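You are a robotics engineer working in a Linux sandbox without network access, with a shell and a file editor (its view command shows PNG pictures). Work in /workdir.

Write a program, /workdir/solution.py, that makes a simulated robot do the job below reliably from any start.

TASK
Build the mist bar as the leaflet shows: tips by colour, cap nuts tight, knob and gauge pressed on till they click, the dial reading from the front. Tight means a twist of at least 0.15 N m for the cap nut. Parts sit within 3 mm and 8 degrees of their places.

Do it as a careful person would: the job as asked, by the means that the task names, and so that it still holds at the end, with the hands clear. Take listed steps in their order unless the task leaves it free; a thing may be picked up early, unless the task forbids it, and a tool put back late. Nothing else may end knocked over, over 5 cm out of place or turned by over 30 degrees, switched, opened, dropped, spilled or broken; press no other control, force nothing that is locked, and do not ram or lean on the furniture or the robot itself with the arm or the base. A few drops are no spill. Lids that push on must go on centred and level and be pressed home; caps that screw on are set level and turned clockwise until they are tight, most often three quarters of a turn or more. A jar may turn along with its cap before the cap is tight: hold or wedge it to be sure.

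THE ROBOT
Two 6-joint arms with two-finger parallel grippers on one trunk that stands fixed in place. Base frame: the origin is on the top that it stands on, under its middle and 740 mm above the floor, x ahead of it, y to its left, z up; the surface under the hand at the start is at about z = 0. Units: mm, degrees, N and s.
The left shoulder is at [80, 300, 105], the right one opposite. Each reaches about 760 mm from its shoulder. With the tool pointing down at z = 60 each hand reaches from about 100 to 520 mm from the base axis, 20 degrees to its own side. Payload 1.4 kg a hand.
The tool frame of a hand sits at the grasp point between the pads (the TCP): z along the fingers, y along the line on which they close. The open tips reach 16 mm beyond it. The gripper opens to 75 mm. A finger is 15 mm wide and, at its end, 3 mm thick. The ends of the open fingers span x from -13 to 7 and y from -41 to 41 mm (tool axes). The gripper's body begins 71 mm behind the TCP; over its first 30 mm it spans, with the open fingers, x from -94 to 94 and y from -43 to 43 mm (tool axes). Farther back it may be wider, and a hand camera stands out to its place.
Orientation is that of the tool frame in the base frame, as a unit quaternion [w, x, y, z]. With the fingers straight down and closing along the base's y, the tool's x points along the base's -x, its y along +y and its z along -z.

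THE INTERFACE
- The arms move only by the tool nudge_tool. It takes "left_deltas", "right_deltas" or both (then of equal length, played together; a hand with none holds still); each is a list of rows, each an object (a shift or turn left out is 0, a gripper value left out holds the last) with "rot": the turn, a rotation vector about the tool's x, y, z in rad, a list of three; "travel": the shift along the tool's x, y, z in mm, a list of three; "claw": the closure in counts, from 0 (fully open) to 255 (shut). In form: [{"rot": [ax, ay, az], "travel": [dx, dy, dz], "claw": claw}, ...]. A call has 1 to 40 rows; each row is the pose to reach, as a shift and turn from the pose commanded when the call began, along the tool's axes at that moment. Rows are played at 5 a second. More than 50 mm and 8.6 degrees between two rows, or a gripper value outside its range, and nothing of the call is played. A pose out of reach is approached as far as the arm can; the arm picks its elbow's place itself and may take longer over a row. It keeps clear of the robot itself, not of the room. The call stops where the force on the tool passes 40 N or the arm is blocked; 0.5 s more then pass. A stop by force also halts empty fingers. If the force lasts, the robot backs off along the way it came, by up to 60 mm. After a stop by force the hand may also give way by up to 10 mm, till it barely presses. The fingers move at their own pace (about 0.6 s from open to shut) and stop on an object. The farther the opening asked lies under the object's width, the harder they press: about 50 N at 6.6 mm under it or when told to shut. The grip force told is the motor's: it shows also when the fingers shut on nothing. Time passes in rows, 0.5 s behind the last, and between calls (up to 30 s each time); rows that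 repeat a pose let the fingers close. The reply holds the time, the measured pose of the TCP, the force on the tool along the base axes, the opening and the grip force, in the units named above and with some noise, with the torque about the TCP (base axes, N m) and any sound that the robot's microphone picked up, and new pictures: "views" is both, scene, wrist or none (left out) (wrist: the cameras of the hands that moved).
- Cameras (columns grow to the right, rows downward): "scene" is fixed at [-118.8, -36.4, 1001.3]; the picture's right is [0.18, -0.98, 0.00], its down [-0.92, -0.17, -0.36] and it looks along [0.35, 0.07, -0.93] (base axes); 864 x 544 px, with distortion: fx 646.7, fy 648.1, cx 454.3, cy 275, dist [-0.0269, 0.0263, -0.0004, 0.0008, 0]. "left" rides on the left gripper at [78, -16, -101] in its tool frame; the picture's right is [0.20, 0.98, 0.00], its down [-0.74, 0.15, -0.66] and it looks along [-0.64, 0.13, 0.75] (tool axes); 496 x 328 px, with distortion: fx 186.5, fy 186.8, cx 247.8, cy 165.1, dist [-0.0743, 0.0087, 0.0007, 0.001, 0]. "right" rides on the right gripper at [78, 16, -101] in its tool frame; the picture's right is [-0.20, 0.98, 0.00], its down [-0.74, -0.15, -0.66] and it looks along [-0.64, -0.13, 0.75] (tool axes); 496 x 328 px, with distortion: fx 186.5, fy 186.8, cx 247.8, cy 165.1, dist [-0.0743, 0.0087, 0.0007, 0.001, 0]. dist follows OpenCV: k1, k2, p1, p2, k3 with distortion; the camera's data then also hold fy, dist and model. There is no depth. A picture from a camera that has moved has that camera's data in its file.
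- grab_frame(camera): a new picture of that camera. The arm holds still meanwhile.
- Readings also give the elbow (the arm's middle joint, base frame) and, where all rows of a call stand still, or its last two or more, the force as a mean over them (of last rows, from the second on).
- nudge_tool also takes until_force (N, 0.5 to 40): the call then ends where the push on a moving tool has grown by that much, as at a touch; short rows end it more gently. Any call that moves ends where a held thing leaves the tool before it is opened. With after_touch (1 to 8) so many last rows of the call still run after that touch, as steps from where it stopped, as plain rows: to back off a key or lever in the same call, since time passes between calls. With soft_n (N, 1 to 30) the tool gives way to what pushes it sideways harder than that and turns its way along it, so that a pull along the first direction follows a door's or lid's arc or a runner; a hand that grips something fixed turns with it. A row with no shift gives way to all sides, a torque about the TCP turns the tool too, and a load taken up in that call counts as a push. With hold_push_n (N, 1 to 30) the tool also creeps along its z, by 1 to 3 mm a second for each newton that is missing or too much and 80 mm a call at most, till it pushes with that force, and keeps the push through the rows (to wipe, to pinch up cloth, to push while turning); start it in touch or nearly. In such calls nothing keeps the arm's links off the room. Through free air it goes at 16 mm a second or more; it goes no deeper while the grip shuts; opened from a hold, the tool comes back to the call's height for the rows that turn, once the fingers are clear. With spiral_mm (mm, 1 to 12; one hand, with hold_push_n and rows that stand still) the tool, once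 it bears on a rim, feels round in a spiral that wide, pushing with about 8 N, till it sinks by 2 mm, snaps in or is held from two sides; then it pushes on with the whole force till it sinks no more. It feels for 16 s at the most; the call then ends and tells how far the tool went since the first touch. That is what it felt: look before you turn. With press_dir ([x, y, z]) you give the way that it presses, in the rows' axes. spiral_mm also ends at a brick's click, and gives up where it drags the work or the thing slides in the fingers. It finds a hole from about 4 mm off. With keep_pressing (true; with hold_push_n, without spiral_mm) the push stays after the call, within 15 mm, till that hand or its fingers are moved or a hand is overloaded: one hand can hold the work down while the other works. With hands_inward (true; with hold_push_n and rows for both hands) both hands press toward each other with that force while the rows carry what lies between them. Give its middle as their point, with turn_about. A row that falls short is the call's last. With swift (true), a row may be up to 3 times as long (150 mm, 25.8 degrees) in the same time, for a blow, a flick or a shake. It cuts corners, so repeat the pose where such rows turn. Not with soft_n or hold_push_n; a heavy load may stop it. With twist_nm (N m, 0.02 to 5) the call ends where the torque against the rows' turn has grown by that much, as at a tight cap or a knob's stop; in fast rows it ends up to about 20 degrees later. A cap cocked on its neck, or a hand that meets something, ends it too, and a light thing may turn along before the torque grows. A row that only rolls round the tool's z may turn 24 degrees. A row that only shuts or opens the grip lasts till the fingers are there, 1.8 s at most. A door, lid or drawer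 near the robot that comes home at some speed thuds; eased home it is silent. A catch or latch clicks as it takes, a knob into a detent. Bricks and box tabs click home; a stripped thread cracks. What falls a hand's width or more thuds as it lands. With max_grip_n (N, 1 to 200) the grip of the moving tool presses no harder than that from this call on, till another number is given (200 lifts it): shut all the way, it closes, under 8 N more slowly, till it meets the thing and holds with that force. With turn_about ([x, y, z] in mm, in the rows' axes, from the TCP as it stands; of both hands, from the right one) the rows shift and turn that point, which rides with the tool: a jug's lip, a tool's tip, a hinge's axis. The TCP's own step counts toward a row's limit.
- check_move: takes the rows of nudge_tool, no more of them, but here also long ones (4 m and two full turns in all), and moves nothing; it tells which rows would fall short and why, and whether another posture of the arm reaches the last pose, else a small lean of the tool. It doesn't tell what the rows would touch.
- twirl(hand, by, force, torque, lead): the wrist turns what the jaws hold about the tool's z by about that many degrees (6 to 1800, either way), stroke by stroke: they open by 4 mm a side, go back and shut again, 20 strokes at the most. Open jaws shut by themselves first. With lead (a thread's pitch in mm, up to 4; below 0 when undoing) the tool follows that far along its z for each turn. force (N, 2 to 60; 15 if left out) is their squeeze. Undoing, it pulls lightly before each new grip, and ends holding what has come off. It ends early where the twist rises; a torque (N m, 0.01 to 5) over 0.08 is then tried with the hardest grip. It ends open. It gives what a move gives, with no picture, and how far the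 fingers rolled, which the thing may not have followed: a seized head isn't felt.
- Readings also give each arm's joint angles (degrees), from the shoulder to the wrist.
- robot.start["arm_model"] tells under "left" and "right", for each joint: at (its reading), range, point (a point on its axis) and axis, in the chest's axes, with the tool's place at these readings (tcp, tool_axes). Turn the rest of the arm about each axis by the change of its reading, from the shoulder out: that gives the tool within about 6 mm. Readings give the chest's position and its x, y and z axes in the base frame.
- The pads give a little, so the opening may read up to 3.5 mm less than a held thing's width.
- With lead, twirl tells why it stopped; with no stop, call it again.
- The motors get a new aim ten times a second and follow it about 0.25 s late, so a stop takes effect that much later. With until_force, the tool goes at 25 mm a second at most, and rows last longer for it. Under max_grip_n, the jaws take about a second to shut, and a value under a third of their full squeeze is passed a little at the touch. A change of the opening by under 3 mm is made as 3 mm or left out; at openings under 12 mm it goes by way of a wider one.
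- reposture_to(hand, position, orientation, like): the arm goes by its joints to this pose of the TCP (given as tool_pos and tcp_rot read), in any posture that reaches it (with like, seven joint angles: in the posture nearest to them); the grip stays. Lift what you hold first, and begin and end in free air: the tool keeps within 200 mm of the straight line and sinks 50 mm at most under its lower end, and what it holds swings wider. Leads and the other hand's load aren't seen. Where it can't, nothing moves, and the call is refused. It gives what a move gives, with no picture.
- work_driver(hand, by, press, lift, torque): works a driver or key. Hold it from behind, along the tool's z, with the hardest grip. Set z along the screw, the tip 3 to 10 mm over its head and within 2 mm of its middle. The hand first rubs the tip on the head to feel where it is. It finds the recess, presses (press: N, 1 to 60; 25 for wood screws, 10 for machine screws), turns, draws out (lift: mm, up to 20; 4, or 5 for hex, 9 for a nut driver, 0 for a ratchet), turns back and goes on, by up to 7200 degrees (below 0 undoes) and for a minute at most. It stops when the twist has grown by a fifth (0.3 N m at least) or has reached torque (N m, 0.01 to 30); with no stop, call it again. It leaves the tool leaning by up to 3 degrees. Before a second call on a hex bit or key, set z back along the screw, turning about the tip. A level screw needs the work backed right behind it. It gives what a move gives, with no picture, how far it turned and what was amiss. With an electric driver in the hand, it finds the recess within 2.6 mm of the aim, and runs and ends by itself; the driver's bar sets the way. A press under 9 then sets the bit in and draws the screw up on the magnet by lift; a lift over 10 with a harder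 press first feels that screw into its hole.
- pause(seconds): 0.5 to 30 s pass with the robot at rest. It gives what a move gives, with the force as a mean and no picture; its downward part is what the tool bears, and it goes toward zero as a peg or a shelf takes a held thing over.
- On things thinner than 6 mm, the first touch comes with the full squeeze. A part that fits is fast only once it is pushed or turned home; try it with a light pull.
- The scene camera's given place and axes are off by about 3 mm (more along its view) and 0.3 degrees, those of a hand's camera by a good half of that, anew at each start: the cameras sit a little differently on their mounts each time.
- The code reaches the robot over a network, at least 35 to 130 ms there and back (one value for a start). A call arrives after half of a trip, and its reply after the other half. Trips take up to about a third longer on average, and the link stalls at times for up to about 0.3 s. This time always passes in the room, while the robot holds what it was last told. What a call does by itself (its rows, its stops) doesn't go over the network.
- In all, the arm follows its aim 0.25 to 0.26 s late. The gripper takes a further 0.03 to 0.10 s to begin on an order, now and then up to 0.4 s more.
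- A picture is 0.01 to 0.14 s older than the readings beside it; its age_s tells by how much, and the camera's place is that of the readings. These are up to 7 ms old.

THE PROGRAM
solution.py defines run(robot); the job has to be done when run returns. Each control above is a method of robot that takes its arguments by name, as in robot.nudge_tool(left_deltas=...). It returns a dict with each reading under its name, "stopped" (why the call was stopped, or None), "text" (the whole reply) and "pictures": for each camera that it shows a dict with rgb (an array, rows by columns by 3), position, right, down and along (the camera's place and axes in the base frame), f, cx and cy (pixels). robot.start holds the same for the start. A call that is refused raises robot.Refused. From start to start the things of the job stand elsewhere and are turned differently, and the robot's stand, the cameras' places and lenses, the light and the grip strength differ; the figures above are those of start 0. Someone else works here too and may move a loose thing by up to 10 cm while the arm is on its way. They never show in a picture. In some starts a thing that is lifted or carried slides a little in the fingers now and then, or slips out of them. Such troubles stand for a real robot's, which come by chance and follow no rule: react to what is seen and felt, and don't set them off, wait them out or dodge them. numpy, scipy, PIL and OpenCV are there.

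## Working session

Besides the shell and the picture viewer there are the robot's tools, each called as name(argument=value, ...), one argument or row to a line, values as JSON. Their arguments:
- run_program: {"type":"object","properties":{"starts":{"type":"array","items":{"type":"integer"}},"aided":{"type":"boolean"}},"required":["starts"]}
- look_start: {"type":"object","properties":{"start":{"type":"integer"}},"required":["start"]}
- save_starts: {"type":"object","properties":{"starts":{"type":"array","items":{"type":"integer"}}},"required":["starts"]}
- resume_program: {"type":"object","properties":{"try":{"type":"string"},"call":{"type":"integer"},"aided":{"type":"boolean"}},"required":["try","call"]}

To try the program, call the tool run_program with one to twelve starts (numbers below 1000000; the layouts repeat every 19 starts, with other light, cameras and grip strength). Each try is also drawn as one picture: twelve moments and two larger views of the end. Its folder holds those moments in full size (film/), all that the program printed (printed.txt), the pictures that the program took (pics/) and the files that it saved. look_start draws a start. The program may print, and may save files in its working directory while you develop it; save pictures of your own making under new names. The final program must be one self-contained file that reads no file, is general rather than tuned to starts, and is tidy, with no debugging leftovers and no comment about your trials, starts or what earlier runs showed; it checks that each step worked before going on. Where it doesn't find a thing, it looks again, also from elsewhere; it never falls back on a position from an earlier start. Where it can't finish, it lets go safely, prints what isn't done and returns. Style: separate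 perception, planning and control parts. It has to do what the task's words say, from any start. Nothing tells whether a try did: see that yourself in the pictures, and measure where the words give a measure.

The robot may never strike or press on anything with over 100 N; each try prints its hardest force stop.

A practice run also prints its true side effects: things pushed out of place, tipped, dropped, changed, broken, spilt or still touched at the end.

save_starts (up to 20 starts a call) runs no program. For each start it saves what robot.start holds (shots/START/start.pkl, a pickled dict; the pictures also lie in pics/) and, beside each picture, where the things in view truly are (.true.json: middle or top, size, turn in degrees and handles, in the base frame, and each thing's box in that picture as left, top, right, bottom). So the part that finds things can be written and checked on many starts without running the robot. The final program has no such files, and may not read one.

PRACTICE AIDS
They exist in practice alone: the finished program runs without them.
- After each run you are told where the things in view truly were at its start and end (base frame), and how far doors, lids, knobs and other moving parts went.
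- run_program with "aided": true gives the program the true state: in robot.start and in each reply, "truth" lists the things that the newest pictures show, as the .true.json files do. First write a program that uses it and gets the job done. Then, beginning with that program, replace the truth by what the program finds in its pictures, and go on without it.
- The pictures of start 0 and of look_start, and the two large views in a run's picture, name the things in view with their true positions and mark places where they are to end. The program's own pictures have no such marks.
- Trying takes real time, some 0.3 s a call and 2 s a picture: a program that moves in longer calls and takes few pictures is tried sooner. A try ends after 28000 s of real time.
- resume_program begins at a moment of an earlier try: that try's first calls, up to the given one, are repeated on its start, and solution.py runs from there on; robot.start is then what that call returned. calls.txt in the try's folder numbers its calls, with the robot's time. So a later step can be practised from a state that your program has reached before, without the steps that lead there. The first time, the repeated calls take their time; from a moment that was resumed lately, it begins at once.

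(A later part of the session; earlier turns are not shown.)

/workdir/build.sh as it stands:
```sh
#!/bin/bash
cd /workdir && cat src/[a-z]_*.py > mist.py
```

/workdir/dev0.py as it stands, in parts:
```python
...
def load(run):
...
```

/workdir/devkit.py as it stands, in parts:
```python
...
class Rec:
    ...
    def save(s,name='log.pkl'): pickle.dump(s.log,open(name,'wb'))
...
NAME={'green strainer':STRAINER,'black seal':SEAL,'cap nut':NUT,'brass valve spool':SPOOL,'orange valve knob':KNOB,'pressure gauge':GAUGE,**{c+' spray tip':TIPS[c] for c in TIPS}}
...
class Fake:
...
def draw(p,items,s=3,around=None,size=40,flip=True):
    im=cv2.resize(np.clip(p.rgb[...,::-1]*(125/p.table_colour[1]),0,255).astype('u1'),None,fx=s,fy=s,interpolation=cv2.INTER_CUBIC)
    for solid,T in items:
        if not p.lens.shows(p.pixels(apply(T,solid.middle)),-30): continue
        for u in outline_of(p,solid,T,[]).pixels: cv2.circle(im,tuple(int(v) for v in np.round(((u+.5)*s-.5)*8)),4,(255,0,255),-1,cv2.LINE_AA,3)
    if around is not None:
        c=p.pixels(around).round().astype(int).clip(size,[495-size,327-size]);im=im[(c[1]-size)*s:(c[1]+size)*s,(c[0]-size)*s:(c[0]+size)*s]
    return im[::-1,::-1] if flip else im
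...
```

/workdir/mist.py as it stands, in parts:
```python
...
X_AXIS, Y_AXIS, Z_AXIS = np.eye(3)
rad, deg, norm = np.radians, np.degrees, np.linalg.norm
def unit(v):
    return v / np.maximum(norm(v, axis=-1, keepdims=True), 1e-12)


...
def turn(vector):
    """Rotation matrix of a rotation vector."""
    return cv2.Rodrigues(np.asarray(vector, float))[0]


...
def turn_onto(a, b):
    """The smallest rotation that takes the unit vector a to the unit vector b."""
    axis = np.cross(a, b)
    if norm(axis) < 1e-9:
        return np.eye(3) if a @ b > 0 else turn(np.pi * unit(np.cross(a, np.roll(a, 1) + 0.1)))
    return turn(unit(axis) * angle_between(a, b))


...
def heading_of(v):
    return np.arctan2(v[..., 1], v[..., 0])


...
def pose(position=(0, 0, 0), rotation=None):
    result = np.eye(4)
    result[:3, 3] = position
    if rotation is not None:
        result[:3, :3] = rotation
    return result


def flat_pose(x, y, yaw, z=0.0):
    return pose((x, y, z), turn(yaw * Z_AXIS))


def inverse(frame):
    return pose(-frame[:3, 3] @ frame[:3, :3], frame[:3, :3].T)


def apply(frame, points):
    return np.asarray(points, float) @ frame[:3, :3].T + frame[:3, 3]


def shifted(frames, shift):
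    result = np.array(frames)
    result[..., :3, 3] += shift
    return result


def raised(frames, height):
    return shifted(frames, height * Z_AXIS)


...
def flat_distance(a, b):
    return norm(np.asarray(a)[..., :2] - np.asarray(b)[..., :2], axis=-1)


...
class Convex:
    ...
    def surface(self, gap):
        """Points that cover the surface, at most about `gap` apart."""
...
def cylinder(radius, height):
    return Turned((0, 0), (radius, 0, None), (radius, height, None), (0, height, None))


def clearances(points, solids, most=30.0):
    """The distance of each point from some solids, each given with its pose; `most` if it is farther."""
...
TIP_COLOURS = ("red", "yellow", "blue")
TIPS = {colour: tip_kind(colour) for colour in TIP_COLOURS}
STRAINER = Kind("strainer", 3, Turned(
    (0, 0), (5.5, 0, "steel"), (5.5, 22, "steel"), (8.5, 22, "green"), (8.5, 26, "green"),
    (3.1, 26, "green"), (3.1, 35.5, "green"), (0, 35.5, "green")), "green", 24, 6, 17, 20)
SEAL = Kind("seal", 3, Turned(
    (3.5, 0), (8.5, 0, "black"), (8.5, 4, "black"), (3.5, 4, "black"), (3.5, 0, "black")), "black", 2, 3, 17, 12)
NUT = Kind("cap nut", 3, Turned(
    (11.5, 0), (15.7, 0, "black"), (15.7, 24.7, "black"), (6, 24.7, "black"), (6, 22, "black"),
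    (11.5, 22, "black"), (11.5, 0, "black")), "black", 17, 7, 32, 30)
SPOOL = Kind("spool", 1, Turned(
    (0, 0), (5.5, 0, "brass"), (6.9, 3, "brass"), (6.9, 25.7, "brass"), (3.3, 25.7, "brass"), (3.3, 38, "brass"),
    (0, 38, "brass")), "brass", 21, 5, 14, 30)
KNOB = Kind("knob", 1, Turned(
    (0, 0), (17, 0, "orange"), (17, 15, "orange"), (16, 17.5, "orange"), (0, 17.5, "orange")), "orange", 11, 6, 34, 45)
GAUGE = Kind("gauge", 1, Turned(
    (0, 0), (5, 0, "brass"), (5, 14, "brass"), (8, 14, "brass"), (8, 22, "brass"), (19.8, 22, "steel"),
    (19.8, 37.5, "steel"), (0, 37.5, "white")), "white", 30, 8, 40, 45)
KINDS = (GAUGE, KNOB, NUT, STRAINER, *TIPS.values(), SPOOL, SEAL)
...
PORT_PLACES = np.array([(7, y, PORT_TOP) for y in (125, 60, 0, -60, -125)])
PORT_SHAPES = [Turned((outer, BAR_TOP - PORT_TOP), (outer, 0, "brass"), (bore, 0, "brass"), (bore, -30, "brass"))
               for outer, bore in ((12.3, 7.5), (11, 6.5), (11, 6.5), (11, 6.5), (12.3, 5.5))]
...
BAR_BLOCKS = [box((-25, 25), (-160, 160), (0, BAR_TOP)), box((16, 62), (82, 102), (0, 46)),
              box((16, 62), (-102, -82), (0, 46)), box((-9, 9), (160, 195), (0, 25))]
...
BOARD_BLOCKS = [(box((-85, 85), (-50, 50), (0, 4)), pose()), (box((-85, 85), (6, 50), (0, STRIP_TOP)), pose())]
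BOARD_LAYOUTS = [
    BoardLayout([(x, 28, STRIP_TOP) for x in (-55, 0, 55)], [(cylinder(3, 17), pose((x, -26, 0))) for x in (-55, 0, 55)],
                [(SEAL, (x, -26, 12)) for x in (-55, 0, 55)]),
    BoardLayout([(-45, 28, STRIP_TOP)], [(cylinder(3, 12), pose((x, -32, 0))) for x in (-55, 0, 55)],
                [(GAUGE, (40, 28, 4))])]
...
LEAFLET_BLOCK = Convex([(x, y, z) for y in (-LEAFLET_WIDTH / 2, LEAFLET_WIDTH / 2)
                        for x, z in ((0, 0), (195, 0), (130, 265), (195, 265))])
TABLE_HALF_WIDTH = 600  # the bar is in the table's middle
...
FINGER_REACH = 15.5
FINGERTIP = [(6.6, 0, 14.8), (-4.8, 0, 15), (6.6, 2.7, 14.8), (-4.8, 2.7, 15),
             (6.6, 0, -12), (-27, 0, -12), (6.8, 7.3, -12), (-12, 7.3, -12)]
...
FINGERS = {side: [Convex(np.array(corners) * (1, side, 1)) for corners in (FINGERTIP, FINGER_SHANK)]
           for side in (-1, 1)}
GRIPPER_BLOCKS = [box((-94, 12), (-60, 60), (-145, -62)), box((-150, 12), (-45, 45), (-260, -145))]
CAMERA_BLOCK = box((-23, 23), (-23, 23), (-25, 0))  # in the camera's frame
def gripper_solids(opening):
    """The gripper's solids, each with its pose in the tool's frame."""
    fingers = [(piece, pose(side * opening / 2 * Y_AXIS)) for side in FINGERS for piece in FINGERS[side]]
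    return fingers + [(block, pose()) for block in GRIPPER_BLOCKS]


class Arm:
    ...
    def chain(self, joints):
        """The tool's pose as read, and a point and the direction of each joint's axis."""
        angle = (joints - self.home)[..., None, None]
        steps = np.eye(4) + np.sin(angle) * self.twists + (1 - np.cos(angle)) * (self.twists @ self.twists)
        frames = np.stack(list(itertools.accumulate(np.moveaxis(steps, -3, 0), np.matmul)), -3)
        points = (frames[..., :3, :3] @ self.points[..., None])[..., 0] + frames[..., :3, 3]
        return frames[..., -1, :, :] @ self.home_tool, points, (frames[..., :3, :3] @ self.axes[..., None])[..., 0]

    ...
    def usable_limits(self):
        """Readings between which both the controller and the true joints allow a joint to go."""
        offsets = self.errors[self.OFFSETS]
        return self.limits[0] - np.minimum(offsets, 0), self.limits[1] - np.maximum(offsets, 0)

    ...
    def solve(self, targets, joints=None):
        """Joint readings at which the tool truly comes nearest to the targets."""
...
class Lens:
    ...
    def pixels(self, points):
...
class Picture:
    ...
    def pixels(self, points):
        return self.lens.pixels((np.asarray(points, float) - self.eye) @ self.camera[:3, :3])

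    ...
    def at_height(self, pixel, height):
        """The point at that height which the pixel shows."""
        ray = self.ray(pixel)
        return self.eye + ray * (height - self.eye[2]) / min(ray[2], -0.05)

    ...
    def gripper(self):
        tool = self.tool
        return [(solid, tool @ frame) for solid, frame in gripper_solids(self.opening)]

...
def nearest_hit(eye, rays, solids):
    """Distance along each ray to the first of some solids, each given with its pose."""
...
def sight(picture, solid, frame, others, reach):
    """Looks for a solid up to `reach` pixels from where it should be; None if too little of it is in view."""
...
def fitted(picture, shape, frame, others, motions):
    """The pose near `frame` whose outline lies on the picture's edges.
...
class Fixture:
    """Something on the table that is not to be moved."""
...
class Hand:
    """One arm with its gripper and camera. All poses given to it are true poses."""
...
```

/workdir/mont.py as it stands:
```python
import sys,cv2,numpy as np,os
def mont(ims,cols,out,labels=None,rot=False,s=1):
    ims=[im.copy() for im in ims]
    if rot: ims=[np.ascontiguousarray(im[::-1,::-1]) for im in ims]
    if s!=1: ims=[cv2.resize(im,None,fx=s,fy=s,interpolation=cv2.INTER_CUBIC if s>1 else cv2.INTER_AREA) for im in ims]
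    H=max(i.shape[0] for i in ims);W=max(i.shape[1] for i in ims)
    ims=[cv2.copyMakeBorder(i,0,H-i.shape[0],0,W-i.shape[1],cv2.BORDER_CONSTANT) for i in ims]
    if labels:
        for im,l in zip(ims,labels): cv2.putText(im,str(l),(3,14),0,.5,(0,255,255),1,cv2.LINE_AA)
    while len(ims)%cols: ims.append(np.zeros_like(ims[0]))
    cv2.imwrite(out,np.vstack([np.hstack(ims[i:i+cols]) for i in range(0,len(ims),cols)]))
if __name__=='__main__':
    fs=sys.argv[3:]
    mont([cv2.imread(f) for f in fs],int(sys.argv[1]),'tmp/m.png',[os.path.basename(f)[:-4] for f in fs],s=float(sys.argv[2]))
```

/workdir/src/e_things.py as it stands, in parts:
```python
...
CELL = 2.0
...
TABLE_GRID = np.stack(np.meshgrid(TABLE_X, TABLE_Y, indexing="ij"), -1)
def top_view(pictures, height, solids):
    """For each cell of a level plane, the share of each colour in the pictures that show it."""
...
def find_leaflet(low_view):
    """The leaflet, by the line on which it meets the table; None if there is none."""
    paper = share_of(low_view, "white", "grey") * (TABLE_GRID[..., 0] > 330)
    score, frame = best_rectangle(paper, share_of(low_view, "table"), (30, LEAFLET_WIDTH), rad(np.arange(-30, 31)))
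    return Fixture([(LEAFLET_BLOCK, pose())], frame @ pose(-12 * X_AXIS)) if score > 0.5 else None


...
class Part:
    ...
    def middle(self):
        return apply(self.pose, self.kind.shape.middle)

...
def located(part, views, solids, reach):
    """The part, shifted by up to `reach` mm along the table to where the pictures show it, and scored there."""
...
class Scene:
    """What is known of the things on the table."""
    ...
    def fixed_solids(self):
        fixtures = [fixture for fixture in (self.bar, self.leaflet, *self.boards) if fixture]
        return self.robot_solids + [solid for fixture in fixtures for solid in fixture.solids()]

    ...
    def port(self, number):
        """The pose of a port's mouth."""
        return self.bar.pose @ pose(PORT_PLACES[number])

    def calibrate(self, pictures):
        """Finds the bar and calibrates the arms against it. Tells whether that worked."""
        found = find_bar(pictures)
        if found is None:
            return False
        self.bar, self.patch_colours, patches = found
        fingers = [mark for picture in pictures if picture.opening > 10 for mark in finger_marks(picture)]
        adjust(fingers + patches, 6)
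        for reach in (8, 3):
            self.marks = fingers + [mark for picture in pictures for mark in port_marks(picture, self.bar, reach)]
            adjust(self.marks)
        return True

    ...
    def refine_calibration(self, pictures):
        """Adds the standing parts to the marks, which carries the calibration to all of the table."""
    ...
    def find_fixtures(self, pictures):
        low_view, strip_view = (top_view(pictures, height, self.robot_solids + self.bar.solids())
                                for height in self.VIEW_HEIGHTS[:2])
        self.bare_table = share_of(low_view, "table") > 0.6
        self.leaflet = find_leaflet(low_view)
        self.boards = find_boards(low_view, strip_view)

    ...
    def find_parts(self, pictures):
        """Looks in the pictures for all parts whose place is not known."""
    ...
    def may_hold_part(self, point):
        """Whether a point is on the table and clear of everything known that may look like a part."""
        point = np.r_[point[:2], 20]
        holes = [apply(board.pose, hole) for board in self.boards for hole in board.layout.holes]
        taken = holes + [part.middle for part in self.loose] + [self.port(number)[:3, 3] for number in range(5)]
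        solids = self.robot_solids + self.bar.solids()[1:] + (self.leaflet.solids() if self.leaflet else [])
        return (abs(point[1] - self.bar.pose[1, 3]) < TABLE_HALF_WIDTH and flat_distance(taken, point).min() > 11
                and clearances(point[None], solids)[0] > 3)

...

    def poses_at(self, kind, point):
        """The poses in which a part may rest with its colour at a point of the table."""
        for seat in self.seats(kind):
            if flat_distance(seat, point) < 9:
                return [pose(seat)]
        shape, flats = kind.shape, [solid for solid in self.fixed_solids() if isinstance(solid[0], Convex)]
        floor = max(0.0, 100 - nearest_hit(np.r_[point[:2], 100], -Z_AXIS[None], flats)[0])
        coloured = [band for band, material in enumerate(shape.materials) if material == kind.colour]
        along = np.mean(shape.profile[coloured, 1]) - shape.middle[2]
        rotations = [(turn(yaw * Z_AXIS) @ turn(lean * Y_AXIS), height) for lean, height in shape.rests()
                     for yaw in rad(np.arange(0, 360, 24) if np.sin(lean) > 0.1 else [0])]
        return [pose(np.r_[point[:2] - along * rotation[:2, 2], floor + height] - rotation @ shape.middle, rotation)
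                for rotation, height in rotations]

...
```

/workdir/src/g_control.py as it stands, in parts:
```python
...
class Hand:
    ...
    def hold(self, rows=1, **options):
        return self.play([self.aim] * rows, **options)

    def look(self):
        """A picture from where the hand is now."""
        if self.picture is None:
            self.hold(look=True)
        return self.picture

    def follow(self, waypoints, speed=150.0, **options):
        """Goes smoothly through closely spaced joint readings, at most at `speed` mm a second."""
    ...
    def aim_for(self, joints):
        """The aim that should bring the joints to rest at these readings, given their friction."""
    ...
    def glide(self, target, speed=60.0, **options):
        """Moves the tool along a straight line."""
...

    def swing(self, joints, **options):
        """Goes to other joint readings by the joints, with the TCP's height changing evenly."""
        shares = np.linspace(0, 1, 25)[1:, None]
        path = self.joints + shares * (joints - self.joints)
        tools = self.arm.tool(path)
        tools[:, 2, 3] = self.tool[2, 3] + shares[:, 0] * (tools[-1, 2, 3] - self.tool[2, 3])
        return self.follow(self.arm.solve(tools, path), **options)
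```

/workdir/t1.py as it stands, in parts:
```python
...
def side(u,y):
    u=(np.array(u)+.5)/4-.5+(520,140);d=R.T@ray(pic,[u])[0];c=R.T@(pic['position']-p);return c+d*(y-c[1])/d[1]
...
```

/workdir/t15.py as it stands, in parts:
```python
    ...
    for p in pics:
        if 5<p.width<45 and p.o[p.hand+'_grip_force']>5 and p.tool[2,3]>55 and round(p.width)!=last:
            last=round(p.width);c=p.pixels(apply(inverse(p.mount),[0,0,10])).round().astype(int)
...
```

```bash
cd /workdir; cat > src/f_planning.py <<'E'


# =============================================================================
# Planning: grasps, detours over the table, and paths
# =============================================================================

DOWNWARD = np.diag([-1.0, 1.0, -1.0])
TRAVEL_HEIGHT = 95.0          # of the lowest point of the hand and of what it holds
SPINS = rad(np.arange(0, 360, 15))
UPRIGHT_TILTS, OTHER_TILTS = rad([0, -10, 10, 20, 30]), rad(np.arange(-48, 49, 8))
DETOUR_COST = 6.0


def pointing(yaw, tilt=0.0):
    """The orientation of a tool whose fingers point down and lean by `tilt` toward the heading `yaw`."""
    return turn(yaw * Z_AXIS) @ turn(-tilt * Y_AXIS) @ DOWNWARD


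@lru_cache(maxsize=None)
def gripper_points(openings):
    """Points that cover the gripper at some openings, and the extra room that each should have."""
    pieces = [(piece.surface(gap) + side * opening / 2 * Y_AXIS, room) for opening in openings for side in FINGERS
              for piece, gap, room in zip(FINGERS[side], (5, 11), (0, 1))]
    pieces += [(block.surface(35), 8) for block in GRIPPER_BLOCKS]
    return np.vstack([points for points, _ in pieces]), np.concatenate([[room] * len(points) for points, room in pieces])


def room_around(arm, tools, openings, solids):
    """For each tool pose, how much room the gripper and its camera have to spare."""
    points, needed = gripper_points(openings)
    camera = apply(arm.nominal_mount, CAMERA_BLOCK.corners)
    points, needed = np.vstack([points, camera]), np.r_[needed, [8] * len(camera)]
    placed = points @ np.swapaxes(tools[:, :3, :3], 1, 2) + tools[:, None, :3, 3]
    return (np.minimum(clearances(placed, solids), placed[..., 2]) - needed).min(1)


def reach_costs(arm, tools):
    """For each tool pose, how awkward it is for the arm; inf where it is out of reach."""
    joints = arm.solve(tools)
    miss = arm.tool(joints) - tools
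    low, high = arm.usable_limits()
    spare = deg(np.minimum(joints - low, high - joints)).min(-1)
    reached = (norm(miss[..., :3, 3], axis=-1) < 0.5) & (np.abs(miss[..., :3, :3]).max((-1, -2)) < 0.005) & (spare > 1.5)
    return np.where(reached, (10 - spare).clip(0) ** 2 / 20 + 0.4 * joints[..., 5] ** 2, np.inf)


def pose_costs(arm, tools, openings, solids):
    """For each tool pose, how hard it is to work there, coming from above; inf where it can't be done."""
    costs = np.full(len(tools), np.inf)
    near = np.flatnonzero((tools[:, 2, 2] < -0.55) & (flat_distance(tools[:, :3, 3], arm.base) < 700))
    if len(near):
        costs[near] = reach_costs(arm, np.array([tools[near], raised(tools[near], 30)])).max(0)
    reached = np.flatnonzero(np.isfinite(costs))
    if len(reached):
        room = room_around(arm, tools[reached], openings, solids)
        costs[reached] += np.where(room > 0.3, (6 - room).clip(0) ** 2 / 4, np.inf)
    return costs


def stances(frame):
    """The poses that look the same as this one for a round part, and have a level y for the pads to close along."""
    axis = frame[:3, 2]
    if abs(axis[2]) > 0.95:
        return [frame @ flat_pose(0, 0, spin) for spin in SPINS]
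    across = unit(np.cross(Z_AXIS, axis))
    return [pose(frame[:3, 3], np.c_[np.cross(side * across, axis), side * across, axis]) for side in (-1, 1)]


def grasp_at(kind, stance, tilt, floor):
    """The tool's pose for taking a part, with the fingertips as deep as the floor allows."""
    rotation = pointing(heading_of(stance[:3, 1]) - np.pi / 2, tilt)
    tool = pose(apply(stance, kind.grip_height * Z_AXIS) + (kind.grip_depth - FINGER_REACH) * rotation[:, 2], rotation)
    lowest = apply(tool, FINGERTIP)[:, 2].min()
    return shifted(tool, max(0.0, floor + 1 - lowest) * rotation[:, 2] / rotation[2, 2])


@dataclass
class Move:
    """One hand takes a part and brings it to another pose."""
    arm: Arm
    part: Part
    grasp: np.ndarray     # the tool's pose when it takes the part
    opening: float        # of the fingers as they come down
    goal: np.ndarray      # the part's pose at the end
    release: np.ndarray   # the tool's pose there
    cost: float


class Planner:
    """Chooses the arm, the grasp and any detours by which a part gets to its place."""

    def __init__(self, scene, arms):
        self.scene, self.arms = scene, arms

    def grasps(self, part, arm, tilts):
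        """For each way of holding the part, the best grasp, as (grip, tool pose, opening, cost).

        The grip is the tool's pose in the part's frame.
        """
        kind, solids, floor = part.kind, self.scene.solids(without=part), self.scene.floor_at(part.middle)
        frames = stances(part.pose)
        groups = [frames] if len(frames) > 2 and kind is not GAUGE else [[frame] for frame in frames]
        for group, tilt in itertools.product(groups, tilts):
            tools = np.array([grasp_at(kind, frame, tilt, floor) for frame in group])
            openings = [kind.grip_width + spare for spare in (14, 8)]
            costs = np.array([pose_costs(arm, tools, (opening, kind.grip_width), solids) + extra
                              for opening, extra in zip(openings, (0, 1.5))])
            width, best = np.unravel_index(costs.argmin(), costs.shape)
            if np.isfinite(costs.min()):
                grip = inverse(part.pose if kind is GAUGE else group[best]) @ tools[best]
                yield grip, tools[best], openings[width], costs.min()

    def moves(self, part, goals, short=0.0):
        """For each arm and goal, the best move there, if there is one. The hand lets go `short` above the goal."""
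        kind, solids = part.kind, self.scene.solids(without=part)
        upright = part.axis[2] > 0.95
        tilts = OTHER_TILTS if not upright else UPRIGHT_TILTS
        best = {}
        for arm in self.arms:
            for grip, grasp, opening, cost in self.grasps(part, arm, tilts):
                lean = deg(np.arccos(-grasp[2, 2].clip(-1, 1)))
                for number, goal in enumerate(goals):
                    frames = np.array([goal] if kind is GAUGE else stances(goal))
                    costs = cost + (lean / 10) ** 2 * upright + pose_costs(
                        arm, raised(frames @ grip, short), (kind.grip_width + 8,), solids)
                    if costs.min() < getattr(best.get((arm, number)), "cost", np.inf):
                        frame = frames[costs.argmin()]
                        best[arm, number] = Move(arm, part, grasp, opening, frame, frame @ grip, costs.min())
        return sorted(best.values(), key=lambda move: move.cost)

    def free_spots(self, part, arms, count):
        """Open places on the table that the arms reach with ease."""
        points = np.pad(TABLE_GRID[::8, ::8], ((0, 0), (0, 0), (0, 1)), constant_values=2)
        bare = ndimage.distance_transform_edt(self.scene.bare_table)[::8, ::8] * CELL
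        room = clearances(points, self.scene.solids(without=part), 70.0)
        awkward = sum((np.abs(flat_distance(points, arm.base) - 300) - 70).clip(0) for arm in arms)
        merit = np.where((bare > 12) & (room > 20), room - 0.4 * awkward - 0.03 * flat_distance(points, part.middle), -np.inf)
        spots = []
        while len(spots) < count and np.isfinite(merit.max()):
            spots.append(points[np.unravel_index(merit.argmax(), merit.shape)] * (1, 1, 0))
            merit[flat_distance(points, spots[-1]) < 45] = -np.inf
        return spots
E
python - <<'E'
p='/workdir/src/e_things.py';s=open(p).read()
s=s.replace('''        shape, flats = kind.shape, [solid for solid in self.fixed_solids() if isinstance(solid[0], Convex)]
        floor = max(0.0, 100 - nearest_hit(np.r_[point[:2], 100], -Z_AXIS[None], flats)[0])
''','''        shape, floor = kind.shape, self.floor_at(point)
''').replace('''    def poses_at(self''','''    def floor_at(self, point):
        """The height of the level surface on which a part would rest at a point."""
        flats = [solid for solid in self.fixed_solids() if isinstance(solid[0], Convex)]
        return max(0.0, 100 - nearest_hit(np.r_[point[:2], 100], -Z_AXIS[None], flats)[0])

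    def poses_at(self''')
open(p,'w').write(s)
E
./build.sh; cat >> devkit.py <<'E'
def cached_scene(k):
    d=pickle.load(open(f'/workdir/tmp/scene{k}.pkl','rb'));hands={h:Hand(Fake(d['start']),h) for h in('left','right')}
    for s,h in hands.items(): h.arm.errors=d['errors'][s];h.arm.side=s
    sc=Scene([h.arm for h in hands.values()])
    sc.bar=Fixture([(b,pose()) for b in BAR_BLOCKS]+list(zip(PORT_SHAPES,map(pose,PORT_PLACES))),d['bar']);sc.leaflet=Fixture([(LEAFLET_BLOCK,pose())],d['leaf'])
    sc.boards=[Fixture(BOARD_BLOCKS+BOARD_LAYOUTS[i].pegs,p,BOARD_LAYOUTS[i]) for p,i in d['boards']];sc.loose=[Part(KINDS[i],p,1.5) for i,p in d['parts']];sc.bare_table=d['bare'];sc.patch_colours=TIP_COLOURS
    return hands,sc
def yt(T):
    yaw=heading_of(np.cross(T[:3,1],Z_AXIS));z=T[:3,2]
    return '%d/%d'%(round(deg(yaw)),round(deg(np.arctan2(z[:2]@(np.cos(yaw),np.sin(yaw)),-z[2]))))
E
cat > u11.py <<'E'
from devkit import *
import sys
Z={STRAINER:(24,3),SEAL:(50,2),NUT:(34,0),SPOOL:(20,11),KNOB:(47,0),GAUGE:(32,0),**{t:(54,0) for t in TIPS.values()}}
for k in map(int,sys.argv[1:]):
    hands,sc=cached_scene(k);pl=Planner(sc,[h.arm for h in hands.values()]);t0=time.time();out=[]
    for kd in (STRAINER,SEAL,*TIPS.values(),NUT,SPOOL,KNOB,GAUGE):
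        ports={SPOOL:[0],KNOB:[0],GAUGE:[4],TIPS['red']:[1],TIPS['yellow']:[2],TIPS['blue']:[3]}.get(kd,[1,2,3])
        for part,n in zip(sorted([p for p in sc.loose if p.kind is kd],key=lambda p:-p.middle[1]),ports):
            goal=raised(sc.port(n),Z[kd][0]-46)
            if kd is GAUGE: part.pose=pose(part.pose[:3,3],(sc.boards[0] if sc.boards[0].layout is BOARD_LAYOUTS[1] else sc.boards[1]).pose[:3,:3]@turn(np.pi/2*Z_AXIS))
            m=pl.moves(part,[goal],Z[kd][1])
            out.append(kd.name[:3]+(' %s %s>%s %.0f'%(m[0].arm.side[0],yt(m[0].grasp),yt(m[0].release),m[0].cost) if m else ' NONE(%d,%d%s)'%(*part.middle[:2],'L'*int(part.axis[2]<.9))))
            sc.loose.remove(part);sc.fitted.append(Part(kd,goal))
    print(k,'%.0fs'%(time.time()-t0),' | '.join(out),flush=True)
E
export OMP_NUM_THREADS=1; python u11.py $(seq 0 9) > tmp/a.txt 2>&1 & python u11.py $(seq 10 18) > tmp/b.txt 2>&1; wait; cat tmp/a.txt tmp/b.txt
```

```text
0 6s str NONE(155,234L) | str l 0/20>-45/20 17 | str l -90/10>-45/10 6 | sea l -120/0>0/0 2 | sea r 90/10>45/10 2 | sea r 105/0>120/0 2 | red r -15/20>60/20 12 | yel r 45/10>45/10 7 | blu r -15/0>-45/0 9 | cap l -45/0>-75/0 0 | cap l -45/0>45/0 1 | cap r 60/0>-30/0 1 | spo l 30/0>-15/0 6 | kno l 15/0>-15/0 0 | gau r 1/0>15/0 0
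1 5s str l 15/10>-45/10 6 | str l -90/-10>-165/-10 8 | str r 105/0>30/0 5 | sea l -15/10>-45/10 2 | sea r 45/10>30/10 2 | sea r 15/0>0/0 2 | red r -90/10>45/10 10 | yel r 75/0>120/0 7 | blu r 75/0>-30/0 9 | cap r 60/10>45/10 1 | cap r 60/0>-30/0 1 | cap r 60/0>75/0 0 | spo l 15/10>-30/10 14 | kno l -15/0>30/0 1 | gau r -5/0>15/0 0
2 6s str l 45/0>-30/0 5 | str l 30/0>-45/0 5 | str l -165/0>15/0 10 | sea l 45/-10>15/-10 3 | sea l 15/0>-45/0 2 | sea l -15/0>30/0 2 | red r -60/20>60/20 15 | yel l -120/10>-45/10 10 | blu r 105/0>-15/0 9 | cap l -45/0>-75/0 0 | cap l -60/0>-45/0 0 | cap r 60/0>75/0 0 | spo l -45/0>-30/0 5 | kno l 15/0>-30/0 0 | gau r 39/0>15/0 0
3 5s str r 0/0>30/0 6 | str r 75/0>30/0 5 | str r 75/0>45/0 5 | sea r 0/10>30/10 3 | sea r 15/0>30/0 1 | sea r 30/0>45/0 1 | red r -15/0>75/0 8 | yel r -15/0>30/0 8 | blu r -15/0>15/0 8 | cap r 60/0>30/0 0 | cap r 30/0>30/0 0 | cap r 15/10>-15/10 1 | spo r 0/0>120/0 6 | kno l -30/10>-45/10 1 | gau r -68/0>-60/0 1
4 6s str l 15/0>-135/0 6 | str NONE(98,18) | str r 75/0>30/0 5 | sea l 0/10>-45/10 2 | sea r 30/10>45/10 2 | sea r 30/0>30/0 1 | red r -15/10>45/10 9 | yel r -45/0>120/0 7 | blu r -30/0>60/0 9 | cap l -60/0>-135/0 1 | cap r 45/0>90/0 0 | cap r 60/0>75/0 0 | spo NONE(174,-226L) | kno l 0/0>-90/0 0 | gau r 30/0>0/0 0
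5 6s str l 45/0>-135/0 7 | str r 105/10>30/10 6 | str l -30/20>-60/20 9 | sea l -15/10>-45/10 2 | sea r 60/10>30/10 3 | sea r -15/0>0/0 2 | red r -60/10>45/10 11 | yel r -15/0>-45/0 7 | blu r -45/0>-30/0 10 | cap l -60/0>45/0 1 | cap r 45/0>-30/0 1 | cap r 60/0>75/0 0 | spo l -30/0>-60/0 6 | kno l 30/0>-75/0 1 | gau r 4/0>0/0 0
6 6s str l -60/0>-30/0 5 | str l -30/0>-90/0 5 | str l 0/10>-45/10 6 | sea l 45/-10>-105/-10 3 | sea l -90/0>-105/0 2 | sea l -75/10>-45/10 2 | red r -45/20>45/20 16 | yel l -75/0>-120/0 6 | blu r 0/10>45/10 10 | cap l -45/0>-75/0 0 | cap l -60/0>-90/0 0 | cap l -60/10>-45/10 1 | spo l -106/40>90/-50 14 | kno l 15/0>-30/0 0 | gau r -27/0>-15/0 1
7 5s str l -15/10>-45/10 6 | str l -30/-10>-165/-10 8 | str r 150/0>30/0 5 | sea l -15/10>-45/10 2 | sea r 120/10>30/10 3 | sea r 120/0>30/0 2 | red r 15/10>45/10 9 | yel r 45/0>-45/0 6 | blu r -15/0>-15/0 6 | cap r 45/10>45/10 1 | cap r 45/0>-15/0 0 | cap r 15/0>75/0 0 | spo NONE(220,-239) | kno l -45/0>45/0 1 | gau r -7/0>15/0 0
8 5s str l -15/10>-45/10 6 | str l 0/-10>60/-10 7 | str r 75/0>30/0 5 | sea r 45/10>45/10 2 | sea r 60/0>45/0 1 | sea r 75/0>30/0 1 | red r -120/0>60/0 9 | yel r -30/0>45/0 6 | blu r -60/0>30/0 6 | cap r 75/0>45/0 0 | cap r 45/0>45/0 0 | cap r 0/0>75/0 0 | spo l -150/0>-15/0 6 | kno l -75/0>0/0 1 | gau r -10/0>0/0 0
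9 5s str r 75/20>30/20 9 | str r 60/30>30/30 14 | str r 45/0>45/0 5 | sea r 0/0>75/0 2 | sea r 15/0>30/0 2 | sea r 15/0>45/0 1 | red r -75/0>90/0 7 | yel r 60/0>30/0 6 | blu r -60/0>15/0 10 | cap r 60/0>45/0 0 | cap r 45/0>45/0 0 | cap r 30/0>75/0 0 | spo r 45/0>120/0 6 | kno l -30/10>-45/10 1 | gau r -71/0>-75/0 1
10 5s str r 75/0>60/0 5 | str r 45/0>30/0 5 | str r 75/0>15/0 5 | sea r 135/0>75/0 2 | sea r 45/0>30/0 1 | sea r 15/0>15/0 1 | red r -45/0>105/0 9 | yel r 15/0>45/0 6 | blu r -45/0>15/0 8 | cap r 60/0>60/0 0 | cap r 30/0>30/0 0 | cap r 15/0>-30/0 0 | spo r -60/0>120/0 6 | kno l -15/10>-45/10 3 | gau r 5/0>-15/0 0
11 5s str l 60/0>0/0 5 | str l -90/-10>30/-10 14 | str l 0/0>-15/0 5 | sea l 0/0>0/0 1 | sea l 0/0>0/0 1 | sea l 0/0>-15/0 1 | red l -15/0>0/0 9 | yel l -15/-10>45/-10 9 | blu l 30/-10>45/-10 11 | cap l 45/0>30/0 0 | cap l -15/0>0/0 0 | cap l 0/0>-30/0 0 | spo l -45/0>15/0 5 | kno l 45/0>15/0 0 | gau l -50/0>-30/0 0
12 6s str l -45/0>-45/0 5 | str l -75/0>0/0 5 | str r 60/0>60/0 5 | sea l 15/0>-45/0 1 | sea l -15/0>15/0 2 | sea l -45/10>-60/10 2 | red NONE(181,-313) | yel r 0/10>45/10 10 | blu r -30/0>105/0 10 | cap l -60/0>-75/0 0 | cap l -75/0>0/0 0 | cap r 45/0>75/0 0 | spo l -75/0>-30/0 5 | kno l 60/0>-30/0 1 | gau r 49/0>45/0 0
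13 5s str r 45/20>30/20 9 | str r 75/0>15/0 5 | str r 45/0>15/0 5 | sea r 15/0>30/0 1 | sea r 45/0>15/0 1 | sea r 60/0>15/0 1 | red r -75/0>0/0 8 | yel r 15/0>15/0 8 | blu r -105/0>15/0 9 | cap r 45/0>30/0 0 | cap r 30/0>15/0 0 | cap r 30/0>-30/0 0 | spo l 30/-10>60/-10 11 | kno l -30/10>-45/10 2 | gau r -19/0>-15/0 0
14 6s str l -30/0>-30/0 5 | str l -105/0>15/0 6 | str r 75/10>45/10 6 | sea l 45/-10>45/-10 3 | sea l 15/0>30/0 2 | sea l -15/10>-45/10 2 | red r -45/20>60/20 13 | yel l -135/10>-45/10 10 | blu r 0/10>45/10 7 | cap l -15/0>-75/0 0 | cap l -45/0>15/0 0 | cap l -60/10>-45/10 1 | spo l -60/-10>30/-10 8 | kno l 0/0>-15/0 0 | gau r -30/0>-30/0 1
15 6s str l -15/0>30/0 5 | str l -15/0>60/0 7 | str r 60/0>30/0 5 | sea l 15/0>30/0 2 | sea l 0/10>-45/10 2 | sea r -15/0>15/0 2 | red l -135/30>-30/30 19 | yel r 60/0>-45/0 7 | blu r 90/0>-15/0 8 | cap l -45/0>30/0 0 | cap r 60/0>-30/0 1 | cap r 45/0>75/0 0 | spo l -60/0>-30/0 5 | kno l -60/0>-30/0 0 | gau r -26/0>0/0 0
16 6s str l -105/0>-45/0 6 | str l 0/0>-105/0 6 | str l -180/0>-165/0 13 | sea l 15/-10>-120/-10 3 | sea l -120/0>-120/0 2 | sea l -45/10>-60/10 2 | red NONE(178,-275) | yel r 60/0>-30/0 6 | blu r 90/0>45/0 8 | cap l -75/0>-75/0 0 | cap r 60/0>0/0 0 | cap r 75/0>75/0 0 | spo NONE(321,-224) | kno l -15/0>-45/0 0 | gau r -13/0>-15/0 0
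17 5s str l -15/10>-45/10 6 | str r 30/0>75/0 5 | str r 30/0>30/0 5 | sea l 0/10>-45/10 2 | sea r 75/10>45/10 2 | sea r 90/0>30/0 1 | red r 15/10>45/10 9 | yel r 60/0>105/0 6 | blu r 30/0>30/0 8 | cap r 60/10>45/10 1 | cap r 45/0>75/0 0 | cap r 45/0>75/0 0 | spo NONE(183,-392) | kno l -15/0>45/0 1 | gau r 5/0>15/0 0
18 5s str r 120/0>30/0 6 | str r 75/0>30/0 5 | str r 45/0>15/0 5 | sea r 120/0>30/0 1 | sea r 30/0>30/0 2 | sea r 30/0>15/0 1 | red r -60/0>30/0 6 | yel r -60/0>30/0 9 | blu r 15/0>15/0 8 | cap r 60/0>30/0 0 | cap r 30/0>30/0 0 | cap r -15/0>-30/0 0 | spo r 60/0>75/0 5 | kno l -15/10>-45/10 1 | gau r -5/0>-15/0 0
```

```bash
cd /workdir; cat >> src/f_planning.py <<'E'


def above(tool, held=()):
    """The tool pose, raised if need be till the gripper and the points that it holds are at travel height."""
    lowest = apply(tool, np.vstack([gripper_points((40,))[0], *held]))[:, 2].min()
    return raised(tool, max(0.0, TRAVEL_HEIGHT - lowest))


def route(arm, start, end, solids):
    """Joint readings that lead from one raised posture to another, drawn in and up where that is needed."""
    shares = np.linspace(0, 1, 25)[:, None]
    plain = start + shares * (end - start)
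    tools = arm.tool(plain)
    tools[:, 2, 3] = np.linspace(tools[0, 2, 3], tools[-1, 2, 3], len(tools))
    inward = unit((arm.base - tools[:, :3, 3]) * (1, 1, 0))
    choices = []
    for pull, lift in ((0, 0), (50, 10), (100, 30), (150, 60), (-50, 30), (-100, 60)):
        path = arm.solve(shifted(tools, np.sin(np.pi * shares) * (pull * inward + lift * Z_AXIS)), plain)
        room = room_around(arm, arm.tool(path), (40,), solids)
        choices.append((room.min(), path[1:]))
        if room.min() > min(12, room[0] - 1, room[-1] - 1):
            break
    return max(choices, key=lambda choice: choice[0])[1]


def arm_solids(arm, joints, opening):
    """An arm's links and gripper as obstacles, each with its pose."""
    ends = arm.chain(joints)[1][[1, 2, 3, 5]]
    links = [(cylinder(50, norm(end - start)), pose(start, turn_onto(Z_AXIS, unit(end - start))))
             for start, end in zip(ends, ends[1:])]
    tool = arm.tool(joints)
    return links + [(solid, tool @ frame) for solid, frame in gripper_solids(opening)]
E
sed -i 's/^TRAVEL_HEIGHT = 95.0/TRAVEL_HEIGHT = 88.0/' src/f_planning.py
python - <<'E'
p='/workdir/src/g_control.py';s=open(p).read()
a=s.index('    def swing(')
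s=s[:a]+'''    def settle(self, target, across=0.5, along=1.0, tries=5, **options):
        """Glides till the TCP is within `across` of the target sideways and `along` in height."""
        for _ in range(tries):
            miss = target[:3, 3] - self.tool[:3, 3]
            if norm(miss[:2]) < across and abs(miss[2]) < along:
                return True
            if not self.glide(target, **options):
                break
        return False

    def close(self, force):
        self.hold(2, opening=0, max_grip_n=force, look=True)

    def open(self, opening):
        self.hold(2, opening=opening)
'''
open(p,'w').write(s)
E
cat > src/h_skills.py <<'E'


# =============================================================================
# Control: looking around, taking parts and putting them in
# =============================================================================

# Where the left hand looks from, as x, y, z, yaw and tilt; the right hand mirrors them.
INNER_VIEWS = [(260, 300, 135, 0, 0), (230, 120, 135, 0, 0), (200, 150, 135, -100, 0), (200, 0, 130, -90, 0),
               (260, -10, 125, 35, 8)]
OUTER_VIEWS = [(320, 0, 120, -30, 10), (340, 110, 130, 0, 0), (340, 190, 130, -85, -8), (330, 330, 135, 15, 0),
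               (320, 480, 130, 10, 10), (240, 490, 135, 70, 0), (170, 420, 125, 100, 0)]
PARKED = 230, 360, 140, 20, 0


def view_pose(hand, x, y, z, yaw, tilt):
    side = np.sign(hand.arm.base[1])
    return pose((x, side * y, z), pointing(side * rad(yaw), rad(tilt)))


class Worker:
    """Moves the two hands over the table, one at a time."""

    def __init__(self, robot):
        self.hands = [Hand(robot, side) for side in ("left", "right")]
        self.scene = Scene([hand.arm for hand in self.hands])
        self.planner = Planner(self.scene, [hand.arm for hand in self.hands])
        self.busy = None

    def hand_of(self, arm):
        return next(hand for hand in self.hands if hand.arm is arm)

    def travel(self, hand, tool, held=(), **options):
        """Takes the hand over the things on the table to above a pose, after parking the other hand."""
        other = next(each for each in self.hands if each is not hand)
        if self.busy is other:
            self.travel(other, view_pose(other, *PARKED))
        self.busy = hand
        if above(hand.tool, held)[2, 3] > hand.tool[2, 3] + 6:
            if not hand.glide(above(hand.tool, held), 100):
                return False
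        solids = self.scene.solids() + arm_solids(other.arm, other.joints, other.opening)
        end = hand.arm.solve(above(tool, held))
        path = route(hand.arm, hand.joints, end, solids)
        return hand.follow(path + hand.aim_for(end) - end, 200, **options)

    def views(self, hand, tools, opening=0):
        """Pictures from those of some tool poses that have room."""
        pictures = []
        for tool in tools:
            reached = hand.arm.tool(hand.arm.solve(tool))
            if room_around(hand.arm, reached[None], (0,), self.scene.solids())[0] > 15:
                self.travel(hand, tool, opening=opening, look=True)
                pictures.append(hand.look())
        return pictures

    def survey(self):
        """Looks over the whole table, calibrates the arms and finds the things. Tells whether the bar was found."""
        scene, pictures = self.scene, [hand.look() for hand in self.hands]
        for hand in self.hands:
            tools = [view_pose(hand, *view) for view in INNER_VIEWS]
            pictures += self.views(hand, tools[:1], 75) + self.views(hand, tools[1:2], 20) + self.views(hand, tools[2:])
        if scene.calibrate(pictures):
            scene.leaflet = find_leaflet(top_view(pictures, 3, scene.robot_solids + scene.bar.solids()))
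        for hand, order in zip(self.hands[::-1], (1, -1)):
            tools = [view_pose(hand, *view) for view in OUTER_VIEWS[::order]]
            pictures += self.views(hand, [tool for tool in tools if scene.bar is None or scene.on_table(tool[:3, 3], 50)])
        if not scene.calibrate(pictures):
            return False
        scene.find_fixtures(pictures)
        scene.find_parts(pictures)
        scene.refine_calibration(pictures)
        return True
E
python - <<'E'
p='/workdir/src/e_things.py';s=open(p).read()
s=s.replace('''        return (abs(point[1] - self.bar.pose[1, 3]) < TABLE_HALF_WIDTH and flat_distance(taken, point).min() > 11
                and clearances(point[None], solids)[0] > 3)''','''        return self.on_table(point) and flat_distance(taken, point).min() > 11 and clearances(point[None], solids)[0] > 3''')
s=s.replace('''    def calibrate(self''','''    def on_table(self, point, margin=0):
        return abs(point[1] - self.bar.pose[1, 3]) < TABLE_HALF_WIDTH - margin

    def calibrate(self''')
open(p,'w').write(s)
E
cat >> devkit.py <<'E'
def truth_of(r,kind,near):
    T=[t for t in (r.log[-1][2].get('truth') or []) if NAME.get(t['name']) is kind]
    if not T: return None
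    t=min(T,key=lambda t:norm(np.array(t['centre'])-near));return t
def tstr(r,kind,near):
    t=truth_of(r,kind,near)
    return 'T?' if t is None or norm(np.array(t['centre'])-near)>40 else 'T%s t%d z%s'%(np.round(np.array(t['centre'])-near,1).tolist(),t['tilt'],t['foot_top_z'])
E
cat > solution.py <<'E'
import sys
sys.path.insert(0,'/workdir')
from devkit import *
SHOT=[]
def shot(hand,items,c,tag): 
    im=draw(hand.look(),items,4,c,36);im=np.ascontiguousarray(im);cv2.putText(im,tag,(3,14),0,.5,(0,255,255),1,cv2.LINE_AA);SHOT.append(im)
def relocate(w,pic,part,reach):
    return located(part,[pic],w.scene.solids(without=part),reach)
def take(w,r,move):
    hand=w.hand_of(move.arm);part=move.part;kd=part.kind
    w.travel(hand,move.grasp,opening=move.opening,look=True)
    tool=move.grasp
    for lift in(None,0,0):
        if lift is not None:
            if hand.tool[2,3]-tool[2,3]>30: hand.glide(raised(tool,22),100)
            hand.settle(tool,.8,1.0,look=True)
        new=relocate(w,hand.look(),part,6);d=new.middle-part.middle;part.pose=new.pose;tool=shifted(tool,d)
        print('  look',lift,'score %.2f'%new.score,'d',d[:2],'off',(tool-hand.tool)[:3,3],tstr(r,kd,part.middle))
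        if lift==0 and norm((tool-hand.tool)[:2,3])<1.0: break
    hand.close(kd.grip_force);pic=hand.look()
    new=relocate(w,pic,part,4);H=inverse(pic.tool)@new.pose
    print('  closed w %.1f F %.1f'%(hand.opening,hand.reply[hand.side+'_grip_force']),'score %.2f'%new.score,'mid in tool',apply(H,kd.shape.middle),'plan',apply(inverse(move.grasp),move.part.middle),tstr(r,kd,new.middle))
    shot(hand,new.solids(),new.middle,kd.name+' closed')
    w.scene.loose.remove(part)
    hand.glide(raised(hand.tool,30),60,look=True);pic=hand.look()
    s=sight(pic,kd.shape,pic.tool@H,pic.gripper(),4)
    print('  lifted',hand.reply['stopped'],'shift',s.pixel-pic.pixels(apply(pic.tool@H,kd.shape.middle)),'score %.2f'%s.score,tstr(r,kd,apply(pic.tool@H,kd.shape.middle)))
    return hand,H
def insert(w,r,hand,kd,H,goal,sock,entry,depth):
    sh,F=sock
    up=turn_onto(unit((hand.tool@H)[:3,2]),Z_AXIS)
    # keep the planned yaw
    def tool_for(p):
        R=turn_onto(unit(REL[:3,:3]@H[:3,2]),Z_AXIS)@REL[:3,:3]
        return pose(p-R@H[:3,3],R)
    REL=goal
    mouth=np.r_[F[:2,3],entry]
    w.travel(hand,tool_for(mouth),[apply(H,[[0,0,0]])])
    hand.glide(tool_for(mouth+(0,0,10)),80,look=True)
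    for i in range(5):
        pic=hand.look();P=pic.tool@H
        oth=[s for s in w.scene.solids() if not(s[0] is sh and norm(s[1]-F)<1e-6)]
        s=sight(pic,sh,F,oth+pic.gripper()+[(kd.shape,P)],4);s2=sight(pic,kd.shape,P,pic.gripper(),3)
        mid=apply(F,sh.middle)
        if s: mouth[:2]=pic.at_height(s.pixel,mid[2])[:2]
        e=mouth-P[:3,3]
        print('  aim',i,'sock',None if not s else '%.2f %.2f sh%.2f'%(s.edge_score,s.colour_score,s.share),mouth[:2]-F[:2,3],'err',e,'held shift',s2.pixel-pic.pixels(apply(P,kd.shape.middle)),tstr(r,kd,apply(P,kd.shape.middle)))
        if i and norm(e[:2])<.45: break
        hand.settle(tool_for(mouth+(0,0,3)),.3,1.5,4,look=True)
    shot(hand,[(kd.shape,P),(sh,shifted(F,np.r_[mouth[:2]-F[:2,3],0]))],mouth,'aim')
    hand.glide(tool_for(mouth-(0,0,depth)),15,look=True);pic=hand.look();P=pic.tool@H
    s2=sight(pic,kd.shape,P,pic.gripper(),5)
    print('  down',hand.reply['stopped'],'want',depth,'got',mouth-P[:3,3],'F',hand.reply[hand.side+'_force'],'held shift',s2.pixel-pic.pixels(apply(P,kd.shape.middle)),tstr(r,kd,apply(P,kd.shape.middle)))
    shot(hand,[(kd.shape,P)],mouth,'down')
    hand.open(kd.grip_width+8);hand.glide(raised(hand.tool,25),60,look=True)
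    print('  left',tstr(r,kd,np.r_[mouth[:2],entry]))
    shot(hand,[],mouth,'left')
    return mouth
def run(robot):
    r=Rec(robot)
    try:
        w=Worker(r);w.survey();sc=w.scene;print('surveyed',len(r.log),len(sc.loose),r.log[-1][2]['time_s'])
        pickle.dump({h.side:h.arm.errors for h in w.hands},open('errors.pkl','wb'))
        nub={}
        for kd,n,seat,entry,depth in [(STRAINER,n,24,46,13) for n in(1,2,3)]+[(SEAL,n,50,59.5,6) for n in(1,2,3)]+[(TIPS[c],n,54,59.5,5) for n,c in zip((1,2,3),sc.patch_colours)]+[(SPOOL,0,20,46,12)]:
            goal=raised(sc.port(n),seat-46)
            ms=[m for p in sc.loose if p.kind is kd for m in w.planner.moves(p,[goal],entry-depth-seat)]
            if not ms: print('no move',kd.name);continue
            m=min(ms,key=lambda m:m.cost);print(kd.name,n,w.hand_of(m.arm).side,yt(m.grasp),yt(m.release),'call',len(r.log))
            hand,H=take(w,r,m)
            sock=(PORT_SHAPES[n],sc.port(n)) if kd in(STRAINER,SPOOL) else nub[n].solids()[0]
            mouth=insert(w,r,hand,kd,H,m.release,sock,entry,depth)
            p=Part(kd,pose((*mouth[:2],seat)));sc.fitted.append(p)
            if kd is STRAINER: nub[n]=p
    finally:
        r.save();mont(SHOT,8,'shots.png')
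E
./build.sh
```

```text
(no output)
```

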